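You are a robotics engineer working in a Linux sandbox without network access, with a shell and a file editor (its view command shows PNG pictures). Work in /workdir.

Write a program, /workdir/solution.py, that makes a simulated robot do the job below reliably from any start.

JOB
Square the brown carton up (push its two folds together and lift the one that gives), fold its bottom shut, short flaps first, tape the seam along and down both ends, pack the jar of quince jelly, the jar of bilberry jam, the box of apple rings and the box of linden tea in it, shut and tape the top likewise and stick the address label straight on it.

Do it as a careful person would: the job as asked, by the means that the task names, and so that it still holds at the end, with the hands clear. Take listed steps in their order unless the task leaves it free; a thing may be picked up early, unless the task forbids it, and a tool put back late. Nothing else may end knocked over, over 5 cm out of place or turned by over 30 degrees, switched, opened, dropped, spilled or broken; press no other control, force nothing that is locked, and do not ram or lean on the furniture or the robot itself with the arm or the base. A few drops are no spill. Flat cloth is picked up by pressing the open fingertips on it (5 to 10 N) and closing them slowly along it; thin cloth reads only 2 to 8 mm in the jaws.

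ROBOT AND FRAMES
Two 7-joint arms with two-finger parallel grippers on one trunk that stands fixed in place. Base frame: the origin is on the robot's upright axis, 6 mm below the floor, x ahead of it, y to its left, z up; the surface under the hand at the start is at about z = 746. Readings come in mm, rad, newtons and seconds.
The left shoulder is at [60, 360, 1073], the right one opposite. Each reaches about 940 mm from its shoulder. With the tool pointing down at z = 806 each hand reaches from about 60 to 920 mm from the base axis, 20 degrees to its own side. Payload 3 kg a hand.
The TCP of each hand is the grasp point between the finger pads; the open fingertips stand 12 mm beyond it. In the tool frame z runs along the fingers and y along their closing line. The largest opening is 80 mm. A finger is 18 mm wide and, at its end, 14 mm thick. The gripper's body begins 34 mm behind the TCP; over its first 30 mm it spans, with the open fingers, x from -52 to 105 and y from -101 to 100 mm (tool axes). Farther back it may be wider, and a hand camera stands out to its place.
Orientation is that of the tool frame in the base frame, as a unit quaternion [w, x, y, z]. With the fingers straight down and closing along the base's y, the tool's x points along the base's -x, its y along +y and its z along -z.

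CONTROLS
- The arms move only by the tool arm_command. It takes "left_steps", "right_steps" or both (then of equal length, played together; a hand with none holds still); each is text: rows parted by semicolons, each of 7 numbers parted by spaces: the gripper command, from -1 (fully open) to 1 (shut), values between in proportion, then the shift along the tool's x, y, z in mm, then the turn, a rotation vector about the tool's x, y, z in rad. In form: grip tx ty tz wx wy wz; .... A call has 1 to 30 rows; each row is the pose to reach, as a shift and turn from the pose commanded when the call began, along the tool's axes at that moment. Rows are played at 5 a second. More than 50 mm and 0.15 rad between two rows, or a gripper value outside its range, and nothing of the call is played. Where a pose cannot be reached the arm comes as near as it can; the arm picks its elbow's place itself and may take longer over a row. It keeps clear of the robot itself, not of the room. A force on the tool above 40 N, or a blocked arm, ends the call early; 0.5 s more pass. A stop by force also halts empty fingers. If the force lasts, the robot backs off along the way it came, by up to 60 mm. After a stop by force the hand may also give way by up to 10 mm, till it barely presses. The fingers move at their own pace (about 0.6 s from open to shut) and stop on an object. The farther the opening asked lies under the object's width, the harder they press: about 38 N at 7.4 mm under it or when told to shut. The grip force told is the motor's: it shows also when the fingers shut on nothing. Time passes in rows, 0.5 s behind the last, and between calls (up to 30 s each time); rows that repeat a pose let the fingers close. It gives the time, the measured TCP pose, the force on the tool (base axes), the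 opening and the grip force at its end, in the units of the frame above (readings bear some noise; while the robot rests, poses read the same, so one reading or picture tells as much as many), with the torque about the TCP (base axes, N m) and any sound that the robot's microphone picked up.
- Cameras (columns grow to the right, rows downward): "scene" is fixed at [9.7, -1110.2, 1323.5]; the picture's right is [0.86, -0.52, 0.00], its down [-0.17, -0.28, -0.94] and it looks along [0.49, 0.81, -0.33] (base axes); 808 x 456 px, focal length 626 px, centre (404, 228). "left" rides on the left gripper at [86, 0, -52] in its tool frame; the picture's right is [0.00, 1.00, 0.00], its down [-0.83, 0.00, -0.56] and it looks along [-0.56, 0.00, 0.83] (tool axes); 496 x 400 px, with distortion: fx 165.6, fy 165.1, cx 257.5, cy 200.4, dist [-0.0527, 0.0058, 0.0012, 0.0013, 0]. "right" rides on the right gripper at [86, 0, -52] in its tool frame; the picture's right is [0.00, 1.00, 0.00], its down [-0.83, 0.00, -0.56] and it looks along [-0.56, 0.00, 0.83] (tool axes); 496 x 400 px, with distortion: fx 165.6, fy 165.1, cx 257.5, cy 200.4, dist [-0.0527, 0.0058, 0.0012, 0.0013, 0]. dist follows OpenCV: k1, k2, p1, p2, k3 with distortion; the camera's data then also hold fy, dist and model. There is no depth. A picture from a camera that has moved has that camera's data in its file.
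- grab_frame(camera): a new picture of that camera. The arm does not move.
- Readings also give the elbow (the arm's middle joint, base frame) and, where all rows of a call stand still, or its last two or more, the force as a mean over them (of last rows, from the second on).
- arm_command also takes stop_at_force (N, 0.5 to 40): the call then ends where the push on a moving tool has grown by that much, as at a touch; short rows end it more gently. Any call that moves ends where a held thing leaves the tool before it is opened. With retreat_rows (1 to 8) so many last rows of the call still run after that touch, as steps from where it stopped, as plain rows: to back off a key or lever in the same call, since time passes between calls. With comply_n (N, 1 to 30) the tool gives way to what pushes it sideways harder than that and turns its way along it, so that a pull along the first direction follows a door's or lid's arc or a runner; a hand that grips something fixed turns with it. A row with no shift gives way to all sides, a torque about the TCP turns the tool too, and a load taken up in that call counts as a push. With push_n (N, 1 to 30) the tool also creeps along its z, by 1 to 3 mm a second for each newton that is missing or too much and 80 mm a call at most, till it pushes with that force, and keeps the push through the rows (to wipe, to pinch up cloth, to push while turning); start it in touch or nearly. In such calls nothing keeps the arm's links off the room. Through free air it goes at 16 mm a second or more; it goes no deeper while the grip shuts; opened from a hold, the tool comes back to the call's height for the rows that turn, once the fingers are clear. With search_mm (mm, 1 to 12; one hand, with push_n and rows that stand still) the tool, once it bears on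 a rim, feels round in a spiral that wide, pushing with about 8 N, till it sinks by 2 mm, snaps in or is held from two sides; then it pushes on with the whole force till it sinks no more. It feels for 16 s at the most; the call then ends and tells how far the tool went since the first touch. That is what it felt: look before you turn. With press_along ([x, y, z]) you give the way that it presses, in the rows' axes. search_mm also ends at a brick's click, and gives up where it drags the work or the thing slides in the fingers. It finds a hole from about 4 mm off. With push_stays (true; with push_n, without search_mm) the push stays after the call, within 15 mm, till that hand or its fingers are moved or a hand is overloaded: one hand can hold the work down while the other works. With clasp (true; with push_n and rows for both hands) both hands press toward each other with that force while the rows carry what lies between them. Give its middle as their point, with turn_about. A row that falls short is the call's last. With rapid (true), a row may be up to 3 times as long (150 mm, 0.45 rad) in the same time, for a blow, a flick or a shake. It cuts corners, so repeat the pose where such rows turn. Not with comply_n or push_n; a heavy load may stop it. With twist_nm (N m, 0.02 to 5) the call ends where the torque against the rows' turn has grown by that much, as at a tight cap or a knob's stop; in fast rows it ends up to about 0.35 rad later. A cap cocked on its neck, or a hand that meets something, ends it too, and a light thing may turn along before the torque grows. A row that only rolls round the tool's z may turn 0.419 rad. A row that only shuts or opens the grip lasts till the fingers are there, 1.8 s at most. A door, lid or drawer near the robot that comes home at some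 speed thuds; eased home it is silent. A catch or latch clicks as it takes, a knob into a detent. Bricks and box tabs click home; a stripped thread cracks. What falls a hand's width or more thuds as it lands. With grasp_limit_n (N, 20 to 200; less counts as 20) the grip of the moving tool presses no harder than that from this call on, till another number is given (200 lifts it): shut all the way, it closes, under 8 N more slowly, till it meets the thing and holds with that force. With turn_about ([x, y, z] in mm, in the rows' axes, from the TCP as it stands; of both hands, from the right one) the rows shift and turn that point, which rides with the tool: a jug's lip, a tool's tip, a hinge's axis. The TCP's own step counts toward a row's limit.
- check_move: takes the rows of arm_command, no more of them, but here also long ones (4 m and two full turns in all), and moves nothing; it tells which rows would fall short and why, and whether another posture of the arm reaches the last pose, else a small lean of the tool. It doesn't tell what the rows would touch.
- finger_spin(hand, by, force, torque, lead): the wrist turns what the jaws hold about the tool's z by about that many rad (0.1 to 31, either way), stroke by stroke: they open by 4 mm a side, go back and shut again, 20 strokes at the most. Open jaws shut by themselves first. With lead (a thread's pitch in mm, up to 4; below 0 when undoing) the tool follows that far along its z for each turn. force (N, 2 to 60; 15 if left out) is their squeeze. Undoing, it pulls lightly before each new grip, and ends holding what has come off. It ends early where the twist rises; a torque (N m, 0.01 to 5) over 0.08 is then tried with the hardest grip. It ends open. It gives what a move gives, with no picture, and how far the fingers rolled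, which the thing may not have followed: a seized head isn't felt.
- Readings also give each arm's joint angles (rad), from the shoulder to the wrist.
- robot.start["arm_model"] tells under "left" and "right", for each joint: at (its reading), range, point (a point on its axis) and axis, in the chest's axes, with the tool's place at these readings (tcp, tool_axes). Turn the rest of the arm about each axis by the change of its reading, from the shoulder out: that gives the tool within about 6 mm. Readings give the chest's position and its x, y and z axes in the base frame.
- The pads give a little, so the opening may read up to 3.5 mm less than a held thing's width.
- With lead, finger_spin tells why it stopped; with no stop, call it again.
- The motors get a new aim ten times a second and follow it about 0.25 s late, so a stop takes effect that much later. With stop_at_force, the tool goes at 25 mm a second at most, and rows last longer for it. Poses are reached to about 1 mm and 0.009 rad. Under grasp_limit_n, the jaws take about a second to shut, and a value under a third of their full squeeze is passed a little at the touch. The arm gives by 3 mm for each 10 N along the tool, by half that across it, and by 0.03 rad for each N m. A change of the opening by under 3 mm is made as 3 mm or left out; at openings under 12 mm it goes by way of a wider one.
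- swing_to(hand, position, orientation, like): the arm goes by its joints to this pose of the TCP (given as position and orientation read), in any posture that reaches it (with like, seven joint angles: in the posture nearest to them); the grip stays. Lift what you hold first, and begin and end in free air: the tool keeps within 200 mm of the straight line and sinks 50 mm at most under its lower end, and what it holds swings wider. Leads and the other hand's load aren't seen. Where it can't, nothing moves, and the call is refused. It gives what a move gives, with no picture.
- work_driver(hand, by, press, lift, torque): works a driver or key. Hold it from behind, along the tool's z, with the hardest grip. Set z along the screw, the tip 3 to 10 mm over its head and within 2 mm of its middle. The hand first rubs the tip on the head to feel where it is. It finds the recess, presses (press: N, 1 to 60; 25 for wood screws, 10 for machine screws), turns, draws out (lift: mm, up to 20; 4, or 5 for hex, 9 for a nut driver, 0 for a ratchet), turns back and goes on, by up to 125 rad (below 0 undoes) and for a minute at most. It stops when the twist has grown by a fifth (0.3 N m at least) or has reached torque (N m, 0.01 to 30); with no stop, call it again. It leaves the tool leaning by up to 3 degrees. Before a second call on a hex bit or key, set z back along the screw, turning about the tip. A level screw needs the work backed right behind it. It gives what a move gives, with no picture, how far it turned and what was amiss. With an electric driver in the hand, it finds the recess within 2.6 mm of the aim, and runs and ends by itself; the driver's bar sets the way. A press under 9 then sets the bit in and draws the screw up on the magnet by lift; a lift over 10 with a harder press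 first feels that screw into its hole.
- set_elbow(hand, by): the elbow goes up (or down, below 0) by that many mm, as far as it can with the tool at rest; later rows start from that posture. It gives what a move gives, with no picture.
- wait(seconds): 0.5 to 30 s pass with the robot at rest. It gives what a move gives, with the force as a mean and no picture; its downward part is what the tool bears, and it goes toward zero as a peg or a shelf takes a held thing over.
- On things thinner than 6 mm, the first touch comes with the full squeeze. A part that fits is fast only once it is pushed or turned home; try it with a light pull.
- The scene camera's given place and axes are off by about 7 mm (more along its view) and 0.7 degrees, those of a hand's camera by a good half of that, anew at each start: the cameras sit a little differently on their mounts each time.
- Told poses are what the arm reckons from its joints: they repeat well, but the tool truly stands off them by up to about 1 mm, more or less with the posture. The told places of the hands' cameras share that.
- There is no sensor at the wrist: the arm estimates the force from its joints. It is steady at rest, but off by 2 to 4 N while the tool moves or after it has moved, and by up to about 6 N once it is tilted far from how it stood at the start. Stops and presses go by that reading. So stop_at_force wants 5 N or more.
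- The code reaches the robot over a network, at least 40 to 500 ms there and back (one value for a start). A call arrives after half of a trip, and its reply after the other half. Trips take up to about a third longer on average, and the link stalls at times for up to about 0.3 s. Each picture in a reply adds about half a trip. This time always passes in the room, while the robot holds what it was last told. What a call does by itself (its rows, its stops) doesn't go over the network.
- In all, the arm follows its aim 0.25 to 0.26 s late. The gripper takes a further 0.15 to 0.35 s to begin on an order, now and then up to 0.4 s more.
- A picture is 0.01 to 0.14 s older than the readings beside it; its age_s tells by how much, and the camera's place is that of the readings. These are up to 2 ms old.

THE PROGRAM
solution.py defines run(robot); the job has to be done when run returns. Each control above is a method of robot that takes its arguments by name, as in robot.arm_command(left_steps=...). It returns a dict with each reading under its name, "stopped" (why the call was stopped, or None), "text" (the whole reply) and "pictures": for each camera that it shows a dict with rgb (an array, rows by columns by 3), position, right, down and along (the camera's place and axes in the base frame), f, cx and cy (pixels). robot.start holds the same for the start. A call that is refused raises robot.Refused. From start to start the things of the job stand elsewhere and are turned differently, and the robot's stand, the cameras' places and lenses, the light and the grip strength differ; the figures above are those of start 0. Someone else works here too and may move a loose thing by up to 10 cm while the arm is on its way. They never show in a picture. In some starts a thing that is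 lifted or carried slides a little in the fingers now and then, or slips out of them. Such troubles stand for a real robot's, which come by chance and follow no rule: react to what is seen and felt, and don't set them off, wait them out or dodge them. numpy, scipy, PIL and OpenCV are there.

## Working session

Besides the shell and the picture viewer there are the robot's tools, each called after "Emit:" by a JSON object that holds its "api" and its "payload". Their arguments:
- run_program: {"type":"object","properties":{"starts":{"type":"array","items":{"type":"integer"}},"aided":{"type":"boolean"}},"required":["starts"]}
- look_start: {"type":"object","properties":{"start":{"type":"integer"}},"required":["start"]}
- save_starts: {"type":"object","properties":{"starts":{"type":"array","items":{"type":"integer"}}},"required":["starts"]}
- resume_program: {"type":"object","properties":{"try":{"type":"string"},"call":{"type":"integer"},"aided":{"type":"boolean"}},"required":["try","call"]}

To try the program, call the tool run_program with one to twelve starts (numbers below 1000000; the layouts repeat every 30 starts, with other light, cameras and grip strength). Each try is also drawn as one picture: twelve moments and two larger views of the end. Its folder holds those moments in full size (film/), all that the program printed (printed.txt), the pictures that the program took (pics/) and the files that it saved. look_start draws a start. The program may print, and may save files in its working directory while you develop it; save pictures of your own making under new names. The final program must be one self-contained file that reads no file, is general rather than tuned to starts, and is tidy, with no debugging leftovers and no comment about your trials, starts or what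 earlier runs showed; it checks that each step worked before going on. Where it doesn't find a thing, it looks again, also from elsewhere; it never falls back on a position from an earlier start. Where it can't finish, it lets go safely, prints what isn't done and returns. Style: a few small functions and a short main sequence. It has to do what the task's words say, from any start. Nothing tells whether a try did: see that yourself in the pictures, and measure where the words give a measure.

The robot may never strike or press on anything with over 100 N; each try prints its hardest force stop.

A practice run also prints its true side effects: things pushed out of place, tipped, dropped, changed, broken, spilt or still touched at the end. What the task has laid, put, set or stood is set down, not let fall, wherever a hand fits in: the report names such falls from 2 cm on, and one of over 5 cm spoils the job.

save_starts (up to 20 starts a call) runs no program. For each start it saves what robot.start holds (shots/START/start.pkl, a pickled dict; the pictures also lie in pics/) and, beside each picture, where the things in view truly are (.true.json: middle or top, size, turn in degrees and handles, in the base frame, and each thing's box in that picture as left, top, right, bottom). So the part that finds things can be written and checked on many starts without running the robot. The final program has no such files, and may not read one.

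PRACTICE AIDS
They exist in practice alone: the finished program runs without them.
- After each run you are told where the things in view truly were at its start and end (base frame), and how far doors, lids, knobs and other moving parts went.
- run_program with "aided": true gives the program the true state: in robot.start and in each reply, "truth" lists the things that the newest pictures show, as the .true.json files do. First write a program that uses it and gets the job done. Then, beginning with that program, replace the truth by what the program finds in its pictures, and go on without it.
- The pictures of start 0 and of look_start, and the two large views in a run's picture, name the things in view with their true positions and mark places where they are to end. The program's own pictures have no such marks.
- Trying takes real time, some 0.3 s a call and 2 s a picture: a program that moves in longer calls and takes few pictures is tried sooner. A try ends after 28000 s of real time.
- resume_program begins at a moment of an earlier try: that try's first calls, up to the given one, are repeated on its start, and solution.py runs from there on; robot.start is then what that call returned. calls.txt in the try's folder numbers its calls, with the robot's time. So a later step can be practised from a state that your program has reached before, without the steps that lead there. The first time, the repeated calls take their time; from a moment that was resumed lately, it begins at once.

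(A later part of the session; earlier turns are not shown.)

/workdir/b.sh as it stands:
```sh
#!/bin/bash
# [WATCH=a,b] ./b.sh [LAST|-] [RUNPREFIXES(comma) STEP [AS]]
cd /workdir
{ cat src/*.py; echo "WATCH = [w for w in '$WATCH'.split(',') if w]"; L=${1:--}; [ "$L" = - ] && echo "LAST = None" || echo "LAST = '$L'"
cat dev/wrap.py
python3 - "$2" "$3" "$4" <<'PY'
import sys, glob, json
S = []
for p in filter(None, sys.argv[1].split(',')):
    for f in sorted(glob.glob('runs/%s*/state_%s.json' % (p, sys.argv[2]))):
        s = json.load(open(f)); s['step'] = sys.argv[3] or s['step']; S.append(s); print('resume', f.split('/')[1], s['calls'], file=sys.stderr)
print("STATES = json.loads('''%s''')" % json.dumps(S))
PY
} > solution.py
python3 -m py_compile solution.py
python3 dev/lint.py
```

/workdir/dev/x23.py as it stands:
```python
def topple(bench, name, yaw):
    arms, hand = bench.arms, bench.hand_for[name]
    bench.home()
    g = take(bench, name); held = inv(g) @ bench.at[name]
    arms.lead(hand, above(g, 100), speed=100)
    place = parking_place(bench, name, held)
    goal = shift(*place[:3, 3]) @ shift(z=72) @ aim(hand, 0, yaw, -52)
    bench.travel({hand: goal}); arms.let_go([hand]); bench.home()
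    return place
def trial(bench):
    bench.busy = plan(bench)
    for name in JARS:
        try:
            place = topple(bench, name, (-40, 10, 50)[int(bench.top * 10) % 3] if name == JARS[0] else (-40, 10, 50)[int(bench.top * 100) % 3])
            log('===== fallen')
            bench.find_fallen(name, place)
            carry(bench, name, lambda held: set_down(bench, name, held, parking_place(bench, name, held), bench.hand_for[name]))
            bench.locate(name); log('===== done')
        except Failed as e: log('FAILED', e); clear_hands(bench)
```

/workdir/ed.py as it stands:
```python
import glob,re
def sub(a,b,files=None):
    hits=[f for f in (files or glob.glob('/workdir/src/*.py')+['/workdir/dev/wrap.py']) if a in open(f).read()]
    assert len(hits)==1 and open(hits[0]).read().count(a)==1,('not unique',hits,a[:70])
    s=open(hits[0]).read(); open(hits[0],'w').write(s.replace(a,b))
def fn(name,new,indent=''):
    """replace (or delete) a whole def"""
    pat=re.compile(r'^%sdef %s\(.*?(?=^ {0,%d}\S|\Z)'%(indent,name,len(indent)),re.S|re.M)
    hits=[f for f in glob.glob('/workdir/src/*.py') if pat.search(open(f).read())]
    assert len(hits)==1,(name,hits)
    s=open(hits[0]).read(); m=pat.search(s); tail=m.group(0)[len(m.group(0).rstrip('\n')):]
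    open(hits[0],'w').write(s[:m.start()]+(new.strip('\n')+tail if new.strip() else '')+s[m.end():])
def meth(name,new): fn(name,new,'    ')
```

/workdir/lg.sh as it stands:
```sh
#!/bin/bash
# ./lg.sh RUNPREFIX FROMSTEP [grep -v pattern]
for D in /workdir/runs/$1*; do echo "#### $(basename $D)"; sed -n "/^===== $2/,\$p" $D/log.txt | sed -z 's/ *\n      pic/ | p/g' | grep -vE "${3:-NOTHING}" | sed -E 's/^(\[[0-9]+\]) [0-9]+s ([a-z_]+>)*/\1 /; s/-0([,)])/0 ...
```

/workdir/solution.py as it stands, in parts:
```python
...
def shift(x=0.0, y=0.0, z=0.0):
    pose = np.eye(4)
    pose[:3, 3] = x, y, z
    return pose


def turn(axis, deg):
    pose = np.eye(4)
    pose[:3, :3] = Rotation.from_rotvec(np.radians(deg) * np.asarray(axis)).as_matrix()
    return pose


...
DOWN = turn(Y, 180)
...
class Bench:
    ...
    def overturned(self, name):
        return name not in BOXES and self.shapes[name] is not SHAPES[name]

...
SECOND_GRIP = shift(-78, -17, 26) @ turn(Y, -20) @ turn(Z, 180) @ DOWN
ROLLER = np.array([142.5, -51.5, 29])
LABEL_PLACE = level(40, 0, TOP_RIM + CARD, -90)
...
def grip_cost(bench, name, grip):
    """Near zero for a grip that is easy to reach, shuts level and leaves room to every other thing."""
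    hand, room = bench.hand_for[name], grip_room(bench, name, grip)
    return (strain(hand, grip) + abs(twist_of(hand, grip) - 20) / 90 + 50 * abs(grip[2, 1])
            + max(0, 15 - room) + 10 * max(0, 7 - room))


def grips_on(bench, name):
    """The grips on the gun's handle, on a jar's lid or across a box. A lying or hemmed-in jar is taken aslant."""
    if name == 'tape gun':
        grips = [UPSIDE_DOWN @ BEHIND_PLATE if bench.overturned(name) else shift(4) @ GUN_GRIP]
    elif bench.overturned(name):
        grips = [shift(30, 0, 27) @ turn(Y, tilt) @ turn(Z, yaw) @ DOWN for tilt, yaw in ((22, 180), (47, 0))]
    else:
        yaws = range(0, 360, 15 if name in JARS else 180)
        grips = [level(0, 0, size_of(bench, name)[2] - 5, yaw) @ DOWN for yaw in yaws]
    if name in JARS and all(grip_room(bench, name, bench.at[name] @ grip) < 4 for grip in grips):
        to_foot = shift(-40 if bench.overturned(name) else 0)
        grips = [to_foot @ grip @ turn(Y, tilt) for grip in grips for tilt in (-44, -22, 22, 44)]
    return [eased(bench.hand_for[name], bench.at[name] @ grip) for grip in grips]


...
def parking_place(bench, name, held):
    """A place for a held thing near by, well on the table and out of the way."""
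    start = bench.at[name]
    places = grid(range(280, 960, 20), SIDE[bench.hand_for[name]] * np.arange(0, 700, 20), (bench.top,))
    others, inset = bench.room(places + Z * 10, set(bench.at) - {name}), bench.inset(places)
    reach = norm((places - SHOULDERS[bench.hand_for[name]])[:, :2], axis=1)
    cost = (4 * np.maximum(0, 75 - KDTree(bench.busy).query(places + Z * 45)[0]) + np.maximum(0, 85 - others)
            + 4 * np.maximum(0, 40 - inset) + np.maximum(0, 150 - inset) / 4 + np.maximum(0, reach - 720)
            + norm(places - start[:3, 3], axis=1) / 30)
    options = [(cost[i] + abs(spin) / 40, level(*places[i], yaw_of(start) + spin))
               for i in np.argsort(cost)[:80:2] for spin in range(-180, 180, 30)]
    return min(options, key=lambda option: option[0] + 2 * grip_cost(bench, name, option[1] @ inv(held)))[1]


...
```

```bash
cd /workdir && ./lg.sh 084_start52 trial | cut -c1-230 | sed -n '/^\[71\]/,$p' | grep "feel\|##\|CHECK\|FAILED\|===" | head -24;  ./lg.sh 084_start49 trial | cut -c1-230 | grep -A3 -B1 -m1 "## .*left"
```

```text
[71] feel:500 L(680,340,802) g44 
[78] feel:500 L(677,341,797) g64 
[82] <lambda>>set_down>feel:500 L(680,340,798) g44 
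===== done
[97] feel:500 R(534,-299,797) g64 
===== fallen
CHECK fallen bilberry jam (0.37,0.73) True (62,52,52) (777.5,-424.3,-130.8) true ['(776,-425,767,-40,90)']
[136] feel:500 R(787,-414,767) g64 
[140] feel:500 R(787,-413,767) g51 
[147] feel:500 R(782,-419,768) g64 
[151] feel:500 R(682,-570,768) g51 
[158] feel:500 R(683,-570,767) g64 
[162] feel:500 R(682,-570,767) g52 
[169] feel:500 R(683,-571,767) g64 
[173] feel:500 R(682,-571,767) g52 
[180] feel:500 R(683,-571,767) g64 
[184] feel:500 R(683,-571,767) g52 
[191] feel:500 R(684,-571,767) g63 
[195] feel:500 R(683,-570,767) g51 
[202] feel:500 R(685,-571,767) g64 
[206] feel:500 R(683,-570,767) g52 
FAILED the bilberry jam keeps slipping
===== end call 215 t 395.1
[30] topple:1680 L(328,260,893) g43 
[31] travel:1683 L(540,443,913) g43 E(75,610,1283) ## the left forearm leant on something, up to 50 N | stopped in row 17 (left hand): the arm was blocked (forearm on something outside); the commanded pose is now the measured one
 q [[1.297, -0.812, -1.707, 2.611, 0.398, 0.23, -1.801], [0.133, -0.394, 0.033, 2.498, 0.017, 1.037, 0.154]]
FAILED stopped in row 17 (left hand): the arm was blocked (forearm on something outside); the commanded pose is now the measured one
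[32] feel:500 L(538,444,906) g43 E(78,612,1280) ## the left forearm leant on something, up to 78 N | stopped in row 1 (left hand): the arm was blocked (forearm on something outside); the commanded pose is now the measured one
```

```bash
cd /workdir && python3 - <<'E'
from ed import *
sub("""        grips = [shift(30, 0, 27) @ turn(Y, tilt) @ turn(Z, yaw) @ DOWN for tilt, yaw in ((22, 180), (47, 0))]""", """        grips = ON_LYING_LID""")
sub("ROLLER = np.array", "ON_LYING_LID = [shift(30, 0, 27) @ turn(Y, tilt) @ turn(Z, yaw) @ DOWN for tilt, yaw in ((22, 180), (47, 0))]\nROLLER = np.array")
sub("""    return min(options, key=lambda option: option[0] + 2 * grip_cost(bench, name, option[1] @ inv(held)))[1]""",
"""    grips = [inv(held), ON_LYING_LID[0]] if bench.overturned(name) else [inv(held)]
    return min(options, key=lambda one: one[0] + 2 * sum(grip_cost(bench, name, one[1] @ grip) for grip in grips))[1]""")
E
./b.sh; { cat dev/x23.py; echo "STEPS=[survey,trial]"; } >> solution.py
```

```text
(no output)
```

Emit:
{"api": "run_program", "payload": {"starts": [52,69], "aided": true}}

```text
start 52: the program ran to its end; ended at 195 s after 111 calls; force stops 1, the hardest at 80 N; side effects: jar of bilberry jam was let fall 4 cm into its place; picture: runs/085_start52/film.png
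truly, at the start (base frame, mm): brown carton middle [530.0, 43.0, 742.0], turned -93.0 degrees; jar of quince jelly middle [423.0, 295.0, 771.0], turned 111.0 degrees; brown carton inside top [486.0, 45.0, 829.0], turned -93.0 degrees; jar of bilberry jam middle [535.0, -299.0, 771.0], turned -97.0 degrees; box of apple rings middle [391.0, -293.0, 760.0], turned -108.0 degrees; box of linden tea middle [551.0, 348.0, 758.0], turned -110.0 degrees; address label middle [705.0, 192.0, 816.0], turned -64.0 degrees; leaflet middle [842.0, -126.0, 873.0], turned -103.0 degrees; brown carton back top flap middle [614.0, -133.0, 752.0], turned to 0.0 degrees (shut 90.0, open 0.0); label feeder middle [728.0, 203.0, 778.0], turned -64.0 degrees; brown carton back wall middle [520.0, -127.0, 752.0], turned to 178.0 degrees (shut 90.0, open 0.0); brown carton front top flap middle [624.0, 37.0, 742.0], turned to 0.0 degrees (shut 90.0, open 0.0); brown carton left top flap middle [622.0, 72.0, 749.0], turned to 0.0 degrees (shut 90.0, open 0.0); brown carton back bottom flap middle [426.0, -121.0, 752.0], turned to 0.0 degrees (shut 90.0, open 0.0); brown carton left wall middle [532.0, 78.0, 749.0], turned to 2.0 degrees (shut 90.0, open 0.0); blue tape gun middle [610.0, -448.0, 769.0], turned -5.0 degrees
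truly, at the end (base frame, mm): brown carton middle [530.0, 43.0, 742.0], turned -93.0 degrees; jar of quince jelly middle [679.0, 341.0, 772.0], turned -165.0 degrees; brown carton inside top [486.0, 45.0, 829.0], turned -93.0 degrees; jar of bilberry jam middle [772.0, -421.0, 767.0], turned -80.0 degrees; box of apple rings middle [391.0, -293.0, 760.0], turned -108.0 degrees; box of linden tea middle [551.0, 348.0, 758.0], turned -110.0 degrees; address label middle [705.0, 192.0, 816.0], turned -64.0 degrees; brown carton back wall middle [520.0, -127.0, 752.0], turned to 178.0 degrees (shut 90.0, open 0.0); brown carton back bottom flap middle [426.0, -121.0, 752.0], turned to 0.0 degrees (shut 90.0, open 0.0); blue tape gun middle [597.0, -450.0, 769.0], turned -4.0 degrees; brown carton back top flap middle [614.0, -133.0, 752.0], turned to 0.0 degrees (shut 90.0, open 0.0); brown carton left bottom flap middle [443.0, 83.0, 749.0], turned to 0.0 degrees (shut 90.0, open 0.0); brown carton left wall middle [532.0, 78.0, 749.0], turned to 2.0 degrees (shut 90.0, open 0.0); label feeder middle [728.0, 203.0, 778.0], turned -64.0 degrees; brown carton front bottom flap middle [437.0, 48.0, 742.0], turned to 0.0 degrees (shut 90.0, open 0.0); brown carton left top flap middle [622.0, 72.0, 749.0], turned to 0.0 degrees (shut 90.0, open 0.0)
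truly, parts that move: brown carton back top flap turns from 90 (shut) to 0 (open) degrees: 0 at the start, 0 to 0 on the way, 0 at the end; brown carton back wall turns from 90 (shut) to 0 (open) degrees: 178 at the start, 178 to 178 on the way, 178 at the end; brown carton front top flap turns from 90 (shut) to 0 (open) degrees: 0 at the start, 0 to 0 on the way, 0 at the end; brown carton left top flap turns from 90 (shut) to 0 (open) degrees: 0 at the start, 0 to 0 on the way, 0 at the end; brown carton back bottom flap turns from 90 (shut) to 0 (open) degrees: 0 at the start, 0 to 0 on the way, 0 at the end; brown carton left wall turns from 90 (shut) to 0 (open) degrees: 2 at the start, 2 to 2 on the way, 2 at the end; brown carton left bottom flap turns from 90 (shut) to 0 (open) degrees: 0 at the start, 0 to 0 on the way, 0 at the end; brown carton front bottom flap turns from 90 (shut) to 0 (open) degrees: 0 at the start, 0 to 0 on the way, 0 at the end

start 69: the program ran to its end; ended at 195 s after 109 calls; force stops 1, the hardest at 167 N; side effects: jar of bilberry jam was let fall 3 cm into its place; picture: runs/085_start69/film.png
truly, at the start (base frame, mm): brown carton middle [529.0, 36.0, 739.0], turned -102.0 degrees; jar of quince jelly middle [477.0, 304.0, 768.0], turned -99.0 degrees; brown carton inside top [485.0, 45.0, 825.0], turned -102.0 degrees; jar of bilberry jam middle [577.0, -345.0, 768.0], turned 135.0 degrees; box of apple rings middle [382.0, -324.0, 757.0], turned -116.0 degrees; box of linden tea middle [406.0, 286.0, 755.0], turned 172.0 degrees; address label middle [713.0, 178.0, 812.0], turned -92.0 degrees; brown carton right top flap middle [575.0, -183.0, 742.0], turned to -0.0 degrees (shut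 90.0, open 0.0); brown carton back top flap middle [586.0, -150.0, 748.0], turned to 0.0 degrees (shut 90.0, open 0.0); brown carton right wall middle [487.0, -165.0, 742.0], turned to 2.0 degrees (shut 90.0, open 0.0); brown carton back wall middle [494.0, -131.0, 748.0], turned to 178.0 degrees (shut 90.0, open 0.0); brown carton right bottom flap middle [399.0, -147.0, 742.0], turned to -0.0 degrees (shut 90.0, open 0.0); brown carton back bottom flap middle [402.0, -112.0, 748.0], turned to 0.0 degrees (shut 90.0, open 0.0); label feeder middle [739.0, 177.0, 774.0], turned -92.0 degrees; leaflet middle [834.0, -161.0, 869.0], turned -110.0 degrees; blue tape gun middle [496.0, -491.0, 766.0], turned 1.0 degrees
truly, at the end (base frame, mm): jar of quince jelly middle [620.0, 340.0, 768.0], turned -38.0 degrees; brown carton inside top [485.0, 45.0, 825.0], turned -102.0 degrees; jar of bilberry jam middle [653.0, -440.0, 763.0], turned 147.0 degrees; box of apple rings middle [382.0, -324.0, 757.0], turned -116.0 degrees; box of linden tea middle [406.0, 286.0, 755.0], turned 172.0 degrees; address label middle [713.0, 178.0, 812.0], turned -92.0 degrees; brown carton right wall middle [487.0, -165.0, 742.0], turned to 2.0 degrees (shut 90.0, open 0.0); brown carton back wall middle [494.0, -131.0, 748.0], turned to 178.0 degrees (shut 90.0, open 0.0); brown carton right top flap middle [575.0, -183.0, 742.0], turned to -0.0 degrees (shut 90.0, open 0.0); brown carton right bottom flap middle [399.0, -147.0, 742.0], turned to -0.0 degrees (shut 90.0, open 0.0); blue tape gun middle [487.0, -494.0, 766.0], turned -2.0 degrees; brown carton back top flap middle [586.0, -150.0, 748.0], turned to 0.0 degrees (shut 90.0, open 0.0); brown carton back bottom flap middle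 [402.0, -112.0, 748.0], turned to 0.0 degrees (shut 90.0, open 0.0); brown carton left bottom flap middle [448.0, 88.0, 745.0], turned to 0.0 degrees (shut 90.0, open 0.0); brown carton left wall middle [536.0, 70.0, 745.0], turned to 2.0 degrees (shut 90.0, open 0.0); brown carton front bottom flap middle [437.0, 55.0, 739.0], turned to 0.0 degrees (shut 90.0, open 0.0)
truly, parts that move: brown carton right top flap turns from 90 (shut) to 0 (open) degrees: -0 at the start, -0 to -0 on the way, -0 at the end; brown carton back top flap turns from 90 (shut) to 0 (open) degrees: 0 at the start, 0 to 0 on the way, 0 at the end; brown carton right wall turns from 90 (shut) to 0 (open) degrees: 2 at the start, 2 to 2 on the way, 2 at the end; brown carton back wall turns from 90 (shut) to 0 (open) degrees: 178 at the start, 178 to 178 on the way, 178 at the end; brown carton right bottom flap turns from 90 (shut) to 0 (open) degrees: -0 at the start, -0 to -0 on the way, -0 at the end; brown carton back bottom flap turns from 90 (shut) to 0 (open) degrees: 0 at the start, 0 to 0 on the way, 0 at the end; brown carton left wall turns from 90 (shut) to 0 (open) degrees: 2 at the start, 2 to 2 on the way, 2 at the end; brown carton left top flap turns from 90 (shut) to 0 (open) degrees: 0 at the start, 0 to 0 on the way, 0 at the end
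```

```bash
cd /workdir && ./lg.sh 085 trial | cut -c1-230 | grep "feel\|##\|CHECK\|FAILED\|===" | head -50
```

```text
#### 085_start52
===== trial call 20 t 16.9
[28] feel:500 L(425,294,797) g64 
===== fallen
CHECK fallen quince jelly (0.20,0.68) True (62,52,52) (676.8,348.3,129.7) true ['(675,349,767,39,90)']
[67] feel:500 L(659,370,768) g64 
[71] feel:500 L(681,341,801) g44 
[78] feel:500 L(678,341,797) g64 
[82] <lambda>>set_down>feel:500 L(680,340,798) g44 
===== done
[97] feel:500 R(533,-300,797) g64 
[100] travel:1685 R(780,-419,842) g43 ## stopped in row 19 (right hand): the force on the tool passed its limit at 80 N (the readings are from after the stop); the commanded pose is now the measured one
FAILED stopped in row 19 (right hand): the force on the tool passed its limit at 80 N (the readings are from after the stop); the commanded pose is now the measured one
[103] feel:500 R(780,-419,838) g43 ## stopped in row 1 (right hand): the force on the tool changed by as much as was asked; the commanded pose now lies on the row's line, as far along as the tool got
===== end call 108 t 194.5
#### 085_start69
===== trial call 20 t 17.9
[28] feel:500 L(478,304,794) g64 
===== fallen
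CHECK fallen quince jelly (0.17,0.67) True (62,52,52) (615.0,330.1,-139.7) true ['(614,331,763,-50,90)']
[67] feel:500 L(593,314,763) g64 
[71] feel:500 L(620,341,798) g43 
[73] let_go:513 L(659,372,818) g65 ## left hand out of reach, approached as far as the arm can: row 4 (row 4: the arm is stretched; short by 17.0 mm and 0.0 rad)
[78] feel:500 L(617,334,798) g65 
[80] let_go:513 L(660,371,821) g80 ## left hand out of reach, approached as far as the arm can: row 4 (row 4: the arm is stretched; short by 10.0 mm and 0.0 rad)
FAILED a pose was out of reach
[82] let_go:513 L(660,371,822) g80 ## left hand out of reach, approached as far as the arm can: row 1 (row 1: the arm is stretched; short by 17.0 mm and 0.0 rad)
[95] feel:500 R(577,-344,794) g64 
[98] travel:1685 R(660,-420,834) g43 ## stopped in row 19 (right hand): the force on the tool passed its limit at 167 N (the readings are from after the stop); the commanded pose is now the measured one
FAILED stopped in row 19 (right hand): the force on the tool passed its limit at 167 N (the readings are from after the stop); the commanded pose is now the measured one
[101] feel:500 R(662,-420,831) g43 ## stopped in row 1 (right hand): the force on the tool changed by as much as was asked; the commanded pose now lies on the row's line, as far along as the tool got
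===== end call 106 t 194.7
```

```bash
cd /workdir && wc -l src/*.py && cat b.sh x.sh lg.sh sm.sh && cat src/d_arms.py
```

```text
   87 src/a_geo.py
   91 src/b_shapes.py
  192 src/c_vision.py
  181 src/d_arms.py
  174 src/e_bench.py
   83 src/f_poses.py
  275 src/g_plan.py
  175 src/h_carton.py
   98 src/i_tape.py
   56 src/j_pack.py
   86 src/k_label.py
   38 src/z_main.py
 1536 total
#!/bin/bash
# [WATCH=a,b] ./b.sh [LAST|-] [RUNPREFIXES(comma) STEP [AS]]
cd /workdir
{ cat src/*.py; echo "WATCH = [w for w in '$WATCH'.split(',') if w]"; L=${1:--}; [ "$L" = - ] && echo "LAST = None" || echo "LAST = '$L'"
cat dev/wrap.py
python3 - "$2" "$3" "$4" <<'PY'
import sys, glob, json
S = []
for p in filter(None, sys.argv[1].split(',')):
    for f in sorted(glob.glob('runs/%s*/state_%s.json' % (p, sys.argv[2]))):
        s = json.load(open(f)); s['step'] = sys.argv[3] or s['step']; S.append(s); print('resume', f.split('/')[1], s['calls'], file=sys.stderr)
print("STATES = json.loads('''%s''')" % json.dumps(S))
PY
} > solution.py
python3 -m py_compile solution.py
python3 dev/lint.py
#!/bin/bash
# ./x.sh dev/xN.py RUNPREFIX STEP [CALL]: run function trial(bench) from a saved state (CALL: resume elsewhere, arms as measured)
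cd /workdir; ./b.sh - $2 $3 trial; { cat $1; echo "STEPS = [trial]"; [ -n "$4" ] && echo "STATES[0]['arms'] = {}; STATES[0]['calls'] = $4"; } >> solution.py; python3 -m py_compile solution.py
#!/bin/bash
# ./lg.sh RUNPREFIX FROMSTEP [grep -v pattern]
for D in /workdir/runs/$1*; do echo "#### $(basename $D)"; sed -n "/^===== $2/,\$p" $D/log.txt | sed -z 's/ *\n      pic/ | p/g' | grep -vE "${3:-NOTHING}" | sed -E 's/^(\[[0-9]+\]) [0-9]+s ([a-z_]+>)*/\1 /; s/-0([,)])/0\1/g; s/ e\(-?[01],-?[01],-?[01]\) F\(-?[0-5],-?[0-5],-?[0-5]\)//g; s/lb=(89|90) rb=(88|89|90) //; s/fb=(88|89|90) bb=(88|89|90) /B /; s/lt=(89|90) rt=(88|89|90) /S /; s/ft=(88|89|90) bt=(88|89|90) /T /;s/in_place/see/' | tr -s ' ' | cut -c1-${W:-250}; done
#!/bin/bash
# ./sm.sh N : summary of the last N runs
for D in $(ls -d /workdir/runs/* | tail -$1); do echo "#### $(basename $D) $(grep '^=====' $D/log.txt | awk '{printf "%s@%s ", $2, $4}') t=$(grep '^=====' $D/log.txt | tail -1 | awk '{print $6}')"; grep -E '^(FAILED|CRASH|RETRY|CHECK)|False|## [^h]' $D/log.txt | grep -vE 'CHECK tape 1.0 1.0 1.0|CHECK gun 0.[45]|CHECK held 0.[5-7]|feel:square_up:[0-9]+ +## left hand out|False.*flat' | sed -E 's/^(\[[0-9]+\]) [0-9]+s ([a-z_]+>)*/\1 /' | tr -s ' ' | cut -c1-${W:-230} | tail -${T:-6}; done
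# ------------------------------------------------------------------ the arms

DOWN = turn(Y, 180)
HOME_JOINTS = [0.1, 0, 0, 2.3, 0, 1.0, 0.1]
SHOULDERS, WRIST = {'left': (60, 360, 1073), 'right': (60, -360, 1073)}, (0, 0, -207)


class Failed(Exception):
    """A step did not work."""


class Blocked(Failed):
    """A hand has met something."""


class Unreachable(Failed):
    """An arm has not got to a pose."""


class Slipped(Failed):
    """What was held has left the fingers."""


def aim(hand, lean=0, twist=0, pitch=0):
    """Fingers down, then: pitch lifts the camera, twist swings it outward, lean lays the wrist outward."""
    return turn(X, -SIDE[hand] * lean) @ turn(Z, -SIDE[hand] * twist) @ turn(Y, pitch) @ DOWN


def tips(point, orientation, x=0, y=0):
    """The tool pose that puts a spot of the fingertips' plane on a point."""
    return shift(*point) @ orientation @ shift(-x, -y, -12)


def both(pose_of, *args, frame=np.eye(4)):
    return {hand: frame @ pose_of(hand, *args) for hand in SIDE}


def moved(change, poses):
    return {hand: change @ pose for hand, pose in poses.items()}


def twist_of(hand, pose):
    """A pose's twist, within the turn that the wrist can make."""
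    _, _, z, w = Rotation.from_matrix((pose @ DOWN)[:3, :3]).as_quat()
    return wrap(-SIDE[hand] * 2 * np.degrees(np.arctan2(z, w)) - 45) + 45


def strain(hand, pose):
    """Zero where a hand is at ease; it grows toward the ends of the reach and of the wrist."""
    x, y, _ = (apply(pose, WRIST) - SHOULDERS[hand]) * (1, SIDE[hand], 1)
    reach, wrist = np.hypot(x, y), twist_of(hand, pose) + np.degrees(np.arctan2(y, x)) - 45
    outward = pose[:2, 2] @ (x, SIDE[hand] * y) / reach
    return max(0, abs(wrist) - 135) + max(0, abs(reach - 530) - 200) + 200 * max(0, outward - .3)


def stretch(hand, pose):
    """How far the wrist is from the shoulder."""
    x, y, z = apply(pose, WRIST) - SHOULDERS[hand]
    return np.hypot(np.hypot(x, y) - 88, z)


def eased(hand, pose):
    """A hand that points down is tilted about the TCP where its elbow would have to fold or stretch fully."""
    for _ in range(3 if pose[2, 2] < -.8 else 0):
        x, y, _ = apply(pose, WRIST) - SHOULDERS[hand]
        outward = np.clip(stretch(hand, pose), 228, 700) - stretch(hand, pose)
        pose = pose @ turn(np.array([-y, x, 0]) / np.hypot(x, y) @ pose[:3, :3], outward / 3.6)
    return pose


def paced(start, end, speed=240, spin=42):
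    """Rows from some hands' poses to others, at speed (mm/s) and spin (deg/s) at the most."""
    steps = [step(start[hand], end[hand]) for hand in start]
    count = int(5 * max(max(norm(way) / speed, np.degrees(norm(angle)) / spin) for way, angle in steps)) + 1
    return [{hand: between(start[hand], end[hand], (i + 1) / count) for hand in start} for i in range(count)]


class Arms:
    """Moves both hands through poses in the base frame."""

    def __init__(self, robot):
        self.robot, self.reply, self.heard = robot, robot.start, ''
        self.aimed = both(self.pose)
        self.opening = dict.fromkeys(SIDE, 80)

    def pose(self, hand):
        pose = shift(*self.reply[hand + '_position'])
        pose[:3, :3] = Rotation.from_quat(np.roll(self.reply[hand + '_orientation'], -1)).as_matrix()
        return pose

    def gap(self, hand):
        return self.reply[hand + '_finger_gap']

    def call(self, control, **arguments):
        try:
            self.reply = getattr(self.robot, control)(**arguments)
        except self.robot.Refused as refusal:
            raise Failed(str(refusal))
        text, stopped = self.reply['text'], self.reply['stopped']
        self.heard += ' '.join(line for line in text.splitlines() if 'heard' in line)
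        if stopped or 'out of reach' in text and control != 'set_elbow':
            self.aimed = both(self.pose)
            if not stopped:
                raise Unreachable('a pose was out of reach')
            raise (Slipped if 'left the tool' in stopped else Blocked if 'force' in stopped else Failed)(stopped)

    def row(self, hand, pose):
        numbers = [1 - self.opening[hand] / 40, *np.concatenate(step(self.aimed[hand], pose))]
        return ' '.join(f'{number:.5f}' for number in numbers)

    def move(self, *waypoints, speed=220, spin=40, **options):
        """Go through waypoints, each a dict of poses by hand."""
        rows = [{hand: self.aimed[hand] for waypoint in waypoints for hand in waypoint}]
        for waypoint in waypoints:
            for row in paced(rows[-1], {**rows[-1], **waypoint}, speed, spin):
                rows += paced(rows[-1], {hand: eased(hand, row[hand]) for hand in row})
        rows.append(rows[-1])
        for first in range(1, len(rows), 30):
            batch = rows[first:first + 30]
            steps = {hand + '_steps': '; '.join(self.row(hand, row[hand]) for row in batch) for hand in batch[0]}
            self.call('arm_command', **steps, **options)
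            self.aimed.update(batch[-1])

    def lead(self, hand, *poses, **options):
        self.move(*({hand: pose} for pose in poses), **options)

    def feel(self, hand, pose, early=0):
        """Go gently to a pose. A touch ends the move, and may come that much early."""
        try:
            self.lead(hand, pose, stop_at_force=12)
        except Blocked:
            if apart(self.pose(hand), pose, 0) > early:
                raise

    def grip(self, hands, gap, limit=200):
        self.opening.update(dict.fromkeys(hands, gap))
        self.move(*[{hand: self.aimed[hand] for hand in hands}] * 3, grasp_limit_n=limit)

    def let_go(self, hands):
        """Open the fingers a little and draw the hands back along them."""
        for hand in hands:
            self.grip([hand], min(80, self.gap(hand) + 22))
            self.lead(hand, self.aimed[hand] @ shift(z=-70), speed=100)
            self.opening[hand] = 80

    def swing(self, hand, pose):
        orientation = np.roll(Rotation.from_matrix(pose[:3, :3]).as_quat(), 1)
        self.call('swing_to', hand=hand, position=pose[:3, 3].tolist(), orientation=orientation.tolist(),
                  like=HOME_JOINTS)
        self.aimed[hand] = pose

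    def travel(self, goals, height):
        """Rise to a height, cross over with the wrists turning the way that they can, and come down to the goals."""
        def high(poses):
            return {hand: above(poses[hand], max(0, height - poses[hand][2, 3])) for hand in goals}
        start, end, middle = high(self.aimed), high(goals), {}
        for hand in goals:
            middle[hand] = between(start[hand], end[hand], .5)
            twists = twist_of(hand, start[hand]), twist_of(hand, end[hand])
            if np.ptp(twists) > 140:
                middle[hand] = shift(*middle[hand][:3, 3]) @ aim(hand, twist=np.mean(twists))
        self.move(start, middle, end, goals)

    def creep(self, hands, direction, depth, slack):
        """Creep along a direction till each hand is held back by depth: a light, springy press. Tells if it is."""
        gone = 0
        while gone < depth + slack:
            missing = {hand: depth - apply(self.aimed[hand] - self.pose(hand), Z * 12) @ direction for hand in hands}
            if max(map(abs, missing.values())) < .8:
                return True
            self.move({hand: shift(*direction * missing[hand]) @ self.aimed[hand] for hand in hands}, speed=15)
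            gone += max(map(abs, missing.values()))
        return False

    def bear(self, hands, depth, slack=12):
        """Bear down lightly on what is under the fingertips. Gives the poses that do so."""
        if not self.creep(hands, -Z, depth, slack):
            raise Failed('there was nothing to press on')
        return {hand: self.aimed[hand] for hand in hands}
```

```bash
cd /workdir && cat src/g_plan.py
```

```text
# ------------------------------------------------------------------ where to work

# The places (x, y, yaw) of the carton at which the arms can do each part of the work, and the ideal one.
# For taping they lie on an arc about the right shoulder, where neither the wrist nor the elbow comes to its end.
PLACES = {'squaring': ([(x, y, yaw) for x, y, yaw in grid(range(435, 631, 15), range(-80, 141, 15), range(-18, 19, 3))
                        if x - max(6 * yaw, -3 * yaw) > 430], (530, 50, 0)),
          'folding': (grid(range(440, 601, 10), range(-90, 61, 10), (0,)), (510, 0, 0)),
          'taping': ([(60 + r * cos(a), r * sin(a) - 360, a + 54) for r in range(620, 671, 10) for a in range(34, 58)],
                     (510, 90, 99))}


def filled(corners, spacing):
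    """Points that fill the box round some corners."""
    return grid(*(np.linspace(low, high, int((high - low) / spacing) + 2)
                  for low, high in zip(corners.min(0), corners.max(0))))


def hand_cloud(poses, gap=80, spacing=35):
    points = np.vstack([filled(part, spacing) for part in hand_parts(gap)])
    return np.vstack([apply(pose, points) for pose in poses])


def thinned(*clouds):
    points = np.vstack(clouds)
    return points[np.unique((points / 30).round(), axis=0, return_index=True)[1]]


def spaces():
    """The space that each part of the work takes up, as points in the carton's frame."""
    squaring = [*both(fold_side).values(), fold_push('left', 92), flap_tuck(80), *both(clasp, 105, -45, 25).values()]
    folding = [pose for poses in (both(clasp, 104, -180, 25), both(clasp, 86, 0, 25),
                                  both(long_pinch, 70, frame=shift(z=WALL))) for pose in poses.values()]
    labelling = [turn(Z, 90) @ above(LABEL_PLACE, 18) @ label_pinch(tilt=9)]
    taping = [level(0, 0, TOP_RIM + CARD, -90) @ gun_at(*place) for place in (TO_FAR_END[-1], CUT[0], CUT[-1])]
    gun = apply(inv(GUN_GRIP), np.vstack([part.corners for part in SHAPES['tape gun']]))
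    return {'squaring': thinned(apply(inv(FLAT_TO_TUBE), filled(FLAT[0].corners, 30)), hand_cloud(squaring)),
            'folding': thinned(*(disc(0, 0, r, 10, 100) for r in (50, 100, 152)), hand_cloud(folding + labelling)),
            'taping': thinned(filled(TOP_UP[0].corners, 30), *(apply(pose, gun) for pose in taping), hand_cloud(taping))}


def choose_spot(bench, space, places, ideal):
    """The place near the ideal one that keeps a space clear of what stays put, with the carton well on the table."""
    def cost(place):
        spot = level(*place[:2], bench.top, place[2])
        room = bench.room(apply(spot, space), FIXED).min()
        tight = max(0, 25 - room) + 3 * max(0, 8 - room) + 2 * max(0, 115 - bench.inset(spot[:3, 3]))
        return tight + norm(np.subtract(place, ideal) * (1, 1, 6)) / 12
    x, y, yaw = min(places, key=cost)
    return level(x, y, bench.top, yaw)


def slide_path(bench, start, goal):
    """Poses that take the flat carton to a goal, by the way that keeps it farthest from what stays put."""
    sheet = filled(FLAT[0].corners, 30)[::2]
    spin = wrap(yaw_of(goal) - yaw_of(start))

    def path(x, y, part):
        via = shift(x, y) @ start @ turn(Z, part * spin)
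        return [between(a, b, t) for a, b in ((start, via), (via, goal)) for t in np.linspace(1 / 6, 1, 6)]

    def cost(poses):
        room = bench.room(np.array([apply(pose, sheet) for pose in poses]), FIXED).min(1)
        middles = np.array([start, *poses])[:, :3, 3]
        return (np.sum(np.maximum(0, 20 - room) ** 2) + np.sum(np.maximum(0, 100 - bench.inset(middles)) ** 2)
                + norm(np.diff(middles, axis=0), axis=1).sum())
    return min((path(*via) for via in grid(range(-120, 81, 40), range(-120, 121, 40), (0, .5))), key=cost)


def plan(bench):
    """Choose where to square, fold and tape the carton. Gives the points that have to be clear for that."""
    space = spaces()
    bench.spots = {work: choose_spot(bench, space[work], *PLACES[work]) for work in space}
    start = bench.at['carton']
    path = [start] + slide_path(bench, start, bench.spots['squaring'] @ inv(FLAT_TO_TUBE))
    return np.vstack([*(apply(bench.spots[work], space[work]) for work in space),
                      thinned(*(apply(pose, filled(FLAT[0].corners, 30)) for pose in path)),
                      hand_cloud([bench.at['tape gun'] @ GUN_GRIP])])


# ------------------------------------------------------------------ carrying the goods


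def size_of(bench, name):
    return np.ptp(np.vstack([part.corners for part in bench.shapes[name]]), axis=0)


def width_of(bench, name):
    """How wide a thing is where it is gripped."""
    return 22 if name == 'tape gun' else 44 if name in JARS else size_of(bench, name)[1]


def grip_room(bench, name, grip):
    """The least distance of the open hand at a grip from any other thing, the table or a wall beside it."""
    points = hand_cloud([grip, above(grip, 60)], width_of(bench, name) + 20, 20)
    sideways = bench.inset(points * Y + bench.table.corners.mean(0) * X)
    return np.min([bench.room(points, set(bench.at) - {name}), points[:, 2] - bench.top + 8, sideways + 80])


def grip_cost(bench, name, grip):
    """Near zero for a grip that is easy to reach, shuts level and leaves room to every other thing."""
    hand, room = bench.hand_for[name], grip_room(bench, name, grip)
    return (strain(hand, grip) + abs(twist_of(hand, grip) - 20) / 90 + 50 * abs(grip[2, 1])
            + max(0, 15 - room) + 10 * max(0, 7 - room))


def grips_on(bench, name):
    """The grips on the gun's handle, on a jar's lid or across a box. A lying or hemmed-in jar is taken aslant."""
    if name == 'tape gun':
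        grips = [UPSIDE_DOWN @ BEHIND_PLATE if bench.overturned(name) else shift(4) @ GUN_GRIP]
    elif bench.overturned(name):
        grips = ON_LYING_LID
    else:
        yaws = range(0, 360, 15 if name in JARS else 180)
        grips = [level(0, 0, size_of(bench, name)[2] - 5, yaw) @ DOWN for yaw in yaws]
    if name in JARS and all(grip_room(bench, name, bench.at[name] @ grip) < 4 for grip in grips):
        to_foot = shift(-40 if bench.overturned(name) else 0)
        grips = [to_foot @ grip @ turn(Y, tilt) for grip in grips for tilt in (-44, -22, 22, 44)]
    return [eased(bench.hand_for[name], bench.at[name] @ grip) for grip in grips]


def choose_grip(bench, name):
    return min(grips_on(bench, name), key=lambda grip: grip_cost(bench, name, grip))


def drag_clear(bench, name, grip):
    """Drag a thing under the shut fingertips to where there is room for a grip."""
    arms, hand, start = bench.arms, bench.hand_for[name], bench.at[name]
    body = apply(start, filled(bench.shapes[name][0].corners, 25))

    def cost(way):
        room = bench.room(body + np.linspace(way / 6, way, 6)[:, None], set(bench.at) - {name}).min(1)
        tight = np.maximum(0, 6 - room).sum() + max(0, 50 - bench.inset(start[:3, 3] + way))
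        return 5 * tight + grip_cost(bench, name, shift(*way) @ grip) + norm(way) / 10
    way = shift(*min(grid(range(-140, 141, 20), range(-140, 141, 20), (0,)), key=cost))
    press = min((start @ tips((0, 0, size_of(bench, name)[2]), turn(Z, yaw) @ DOWN) for yaw in range(0, 360, 30)),
                key=lambda pose: grip_cost(bench, name, pose))
    arms.opening[hand] = 0
    bench.travel({hand: above(press, 12)}, 150)
    arms.lead(hand, press, speed=10)
    press = arms.bear([hand], 2.5)[hand]
    arms.lead(hand, way @ press, above(way @ press, 60), speed=50)
    bench.at[name] = way @ start


def close_in(bench, name):
    """Come down round a thing and shut the fingers; the gun's handle is slid along till its roll bears on them."""
    arms, hand, width = bench.arms, bench.hand_for[name], width_of(bench, name)
    back = shift(*bench.at[name][:3, 0] * (0 if name in GOODS else -16))
    arms.opening[hand] = width + 20
    bench.travel({hand: above(back @ choose_grip(bench, name), 45)}, 130)
    if not bench.in_place(name, bench.look([hand]), within=6):
        raise Blocked(f'the {name} has moved')
    grip = min(grips_on(bench, name), key=lambda pose: apart(pose, arms.aimed[hand]))
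    arms.feel(hand, back @ grip)
    if name not in GOODS:
        arms.grip([hand], width + 8)
        arms.lead(hand, grip, speed=25)
    arms.grip([hand], 0, 20 if name in GOODS else 200)
    if not -5 < arms.gap(hand) - width < (10 if name in JARS else 5):
        raise Blocked(f'the {name} is not between the fingers')
    return grip


def take(bench, name):
    """Grip a thing, wherever it has got to meanwhile. Gives the grip."""
    arms, hand = bench.arms, bench.hand_for[name]
    for _ in range(6):
        arms.opening[hand] = 80
        bench.approach(name, lambda: {hand: above(choose_grip(bench, name), 85)})
        grip = choose_grip(bench, name)
        try:
            if name not in BOXES or grip_room(bench, name, grip) > 4:
                return close_in(bench, name)
            drag_clear(bench, name, grip)
        except Blocked:
            arms.let_go([hand])
            bench.locate(name)
    raise Failed(f'the {name} could not be gripped')


def set_down(bench, name, held, place, hand):
    """Stand a held thing on the table and let go of it."""
    grip = place @ inv(held)
    bench.travel({hand: above(grip, 40)})
    bench.arms.feel(hand, grip, 20)
    bench.arms.let_go([hand])
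    bench.at[name] = place


def parking_place(bench, name, held):
    """A place for a held thing near by, well on the table and out of the way."""
    start = bench.at[name]
    places = grid(range(280, 960, 20), SIDE[bench.hand_for[name]] * np.arange(0, 700, 20), (bench.top,))
    others, inset = bench.room(places + Z * 10, set(bench.at) - {name}), bench.inset(places)
    reach = norm((places - SHOULDERS[bench.hand_for[name]])[:, :2], axis=1)
    cost = (4 * np.maximum(0, 75 - KDTree(bench.busy).query(places + Z * 45)[0]) + np.maximum(0, 85 - others)
            + 4 * np.maximum(0, 40 - inset) + np.maximum(0, 150 - inset) / 4 + np.maximum(0, reach - 720)
            + norm(places - start[:3, 3], axis=1) / 30)
    options = [(cost[i] + abs(spin) / 40, level(*places[i], yaw_of(start) + spin))
               for i in np.argsort(cost)[:80:2] for spin in range(-180, 180, 30)]
    grips = [inv(held), ON_LYING_LID[0]] if bench.overturned(name) else [inv(held)]
    return min(options, key=lambda one: one[0] + 2 * sum(grip_cost(bench, name, one[1] @ grip) for grip in grips))[1]


def turn_gun_over(bench, held):
    """Pass the overturned gun to the left hand, which takes it from the other side and lays it down."""
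    arms, name = bench.arms, 'tape gun'
    space = thinned(*(filled(part.corners, 30) for part in SHAPES[name]), hand_cloud([SECOND_GRIP]))

    def cost(place):
        room = bench.room(apply(place, space), set(bench.at) - {name}).min()
        return strain('left', place @ SECOND_GRIP) - min(room, bench.inset(place[:3, 3]) - 40)
    places = grid(range(400, 701, 30), range(-330, -119, 30), (bench.top,), range(-20, 101, 20))
    place = min((level(*place) for place in places), key=cost)
    hanging = shift(*place[:2, 3], bench.top + 260) @ turn(Y, 90) @ turn(X, -90)
    bench.travel({'right': hanging @ inv(held), 'left': hanging @ SECOND_GRIP @ shift(z=-90)})
    arms.lead('left', hanging @ SECOND_GRIP, speed=50)
    arms.grip(['left'], 0)
    if abs(arms.gap('left') - width_of(bench, name)) > 5:
        arms.let_go(['left'])
        raise Failed('the left hand has missed the gun')
    arms.let_go(['right'])
    bench.shapes[name] = SHAPES[name]
    arms.lead('right', shift(y=-150) @ arms.aimed['right'])
    bench.home(['right'], 560)
    set_down(bench, name, inv(SECOND_GRIP), place, 'left')
    bench.home(['left'])


def carry(bench, name, use=None):
    """Pick a thing up for use(held), with held its pose in the hand, or else to set it aside. The gun is put back.

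    What slips is fetched again, and what had to be taken askew is set down for a fresh grip before it is used.
    """
    arms, hand, origin = bench.arms, bench.hand_for[name], None
    for _ in range(7):
        grip = take(bench, name)
        held = inv(grip) @ bench.at[name]
        origin = bench.at[name] if origin is None else origin
        try:
            arms.lead(hand, above(grip, 100), speed=100)
            if bench.overturned(name) and name not in JARS:
                turn_gun_over(bench, held @ UPSIDE_DOWN)
                continue
            if bench.overturned(name):
                if inv(held)[0, 3] > 0:
                    bench.shapes[name], held = SHAPES[name], held @ ON_SIDE
            elif use and name not in GOODS:
                use(held)
                use = None
            elif use and held[2, 2] < -cos(3):
                return use(held)
            set_down(bench, name, held, parking_place(bench, name, held) if name in GOODS else origin, hand)
            if not use:
                return
        except Slipped:
            arms.opening = dict.fromkeys(SIDE, 80)
            bench.find_fallen(name, arms.pose(hand) @ held)
        except Failed:
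            bench.home()
            set_down(bench, name, held, origin, hand)
            raise
    raise Failed(f'the {name} keeps slipping')


def make_room(bench):
    """Set aside the goods that stand where the work is to be done, or nearly out of reach."""
    bench.busy = plan(bench)
    for name in sorted(GOODS, key=lambda name: -size_of(bench, name)[2]):
        if bench.room(bench.busy, [name]).min() < 18 or stretch(bench.hand_for[name], choose_grip(bench, name)) > 680:
            bench.home()
            carry(bench, name)
            bench.locate(name)
```

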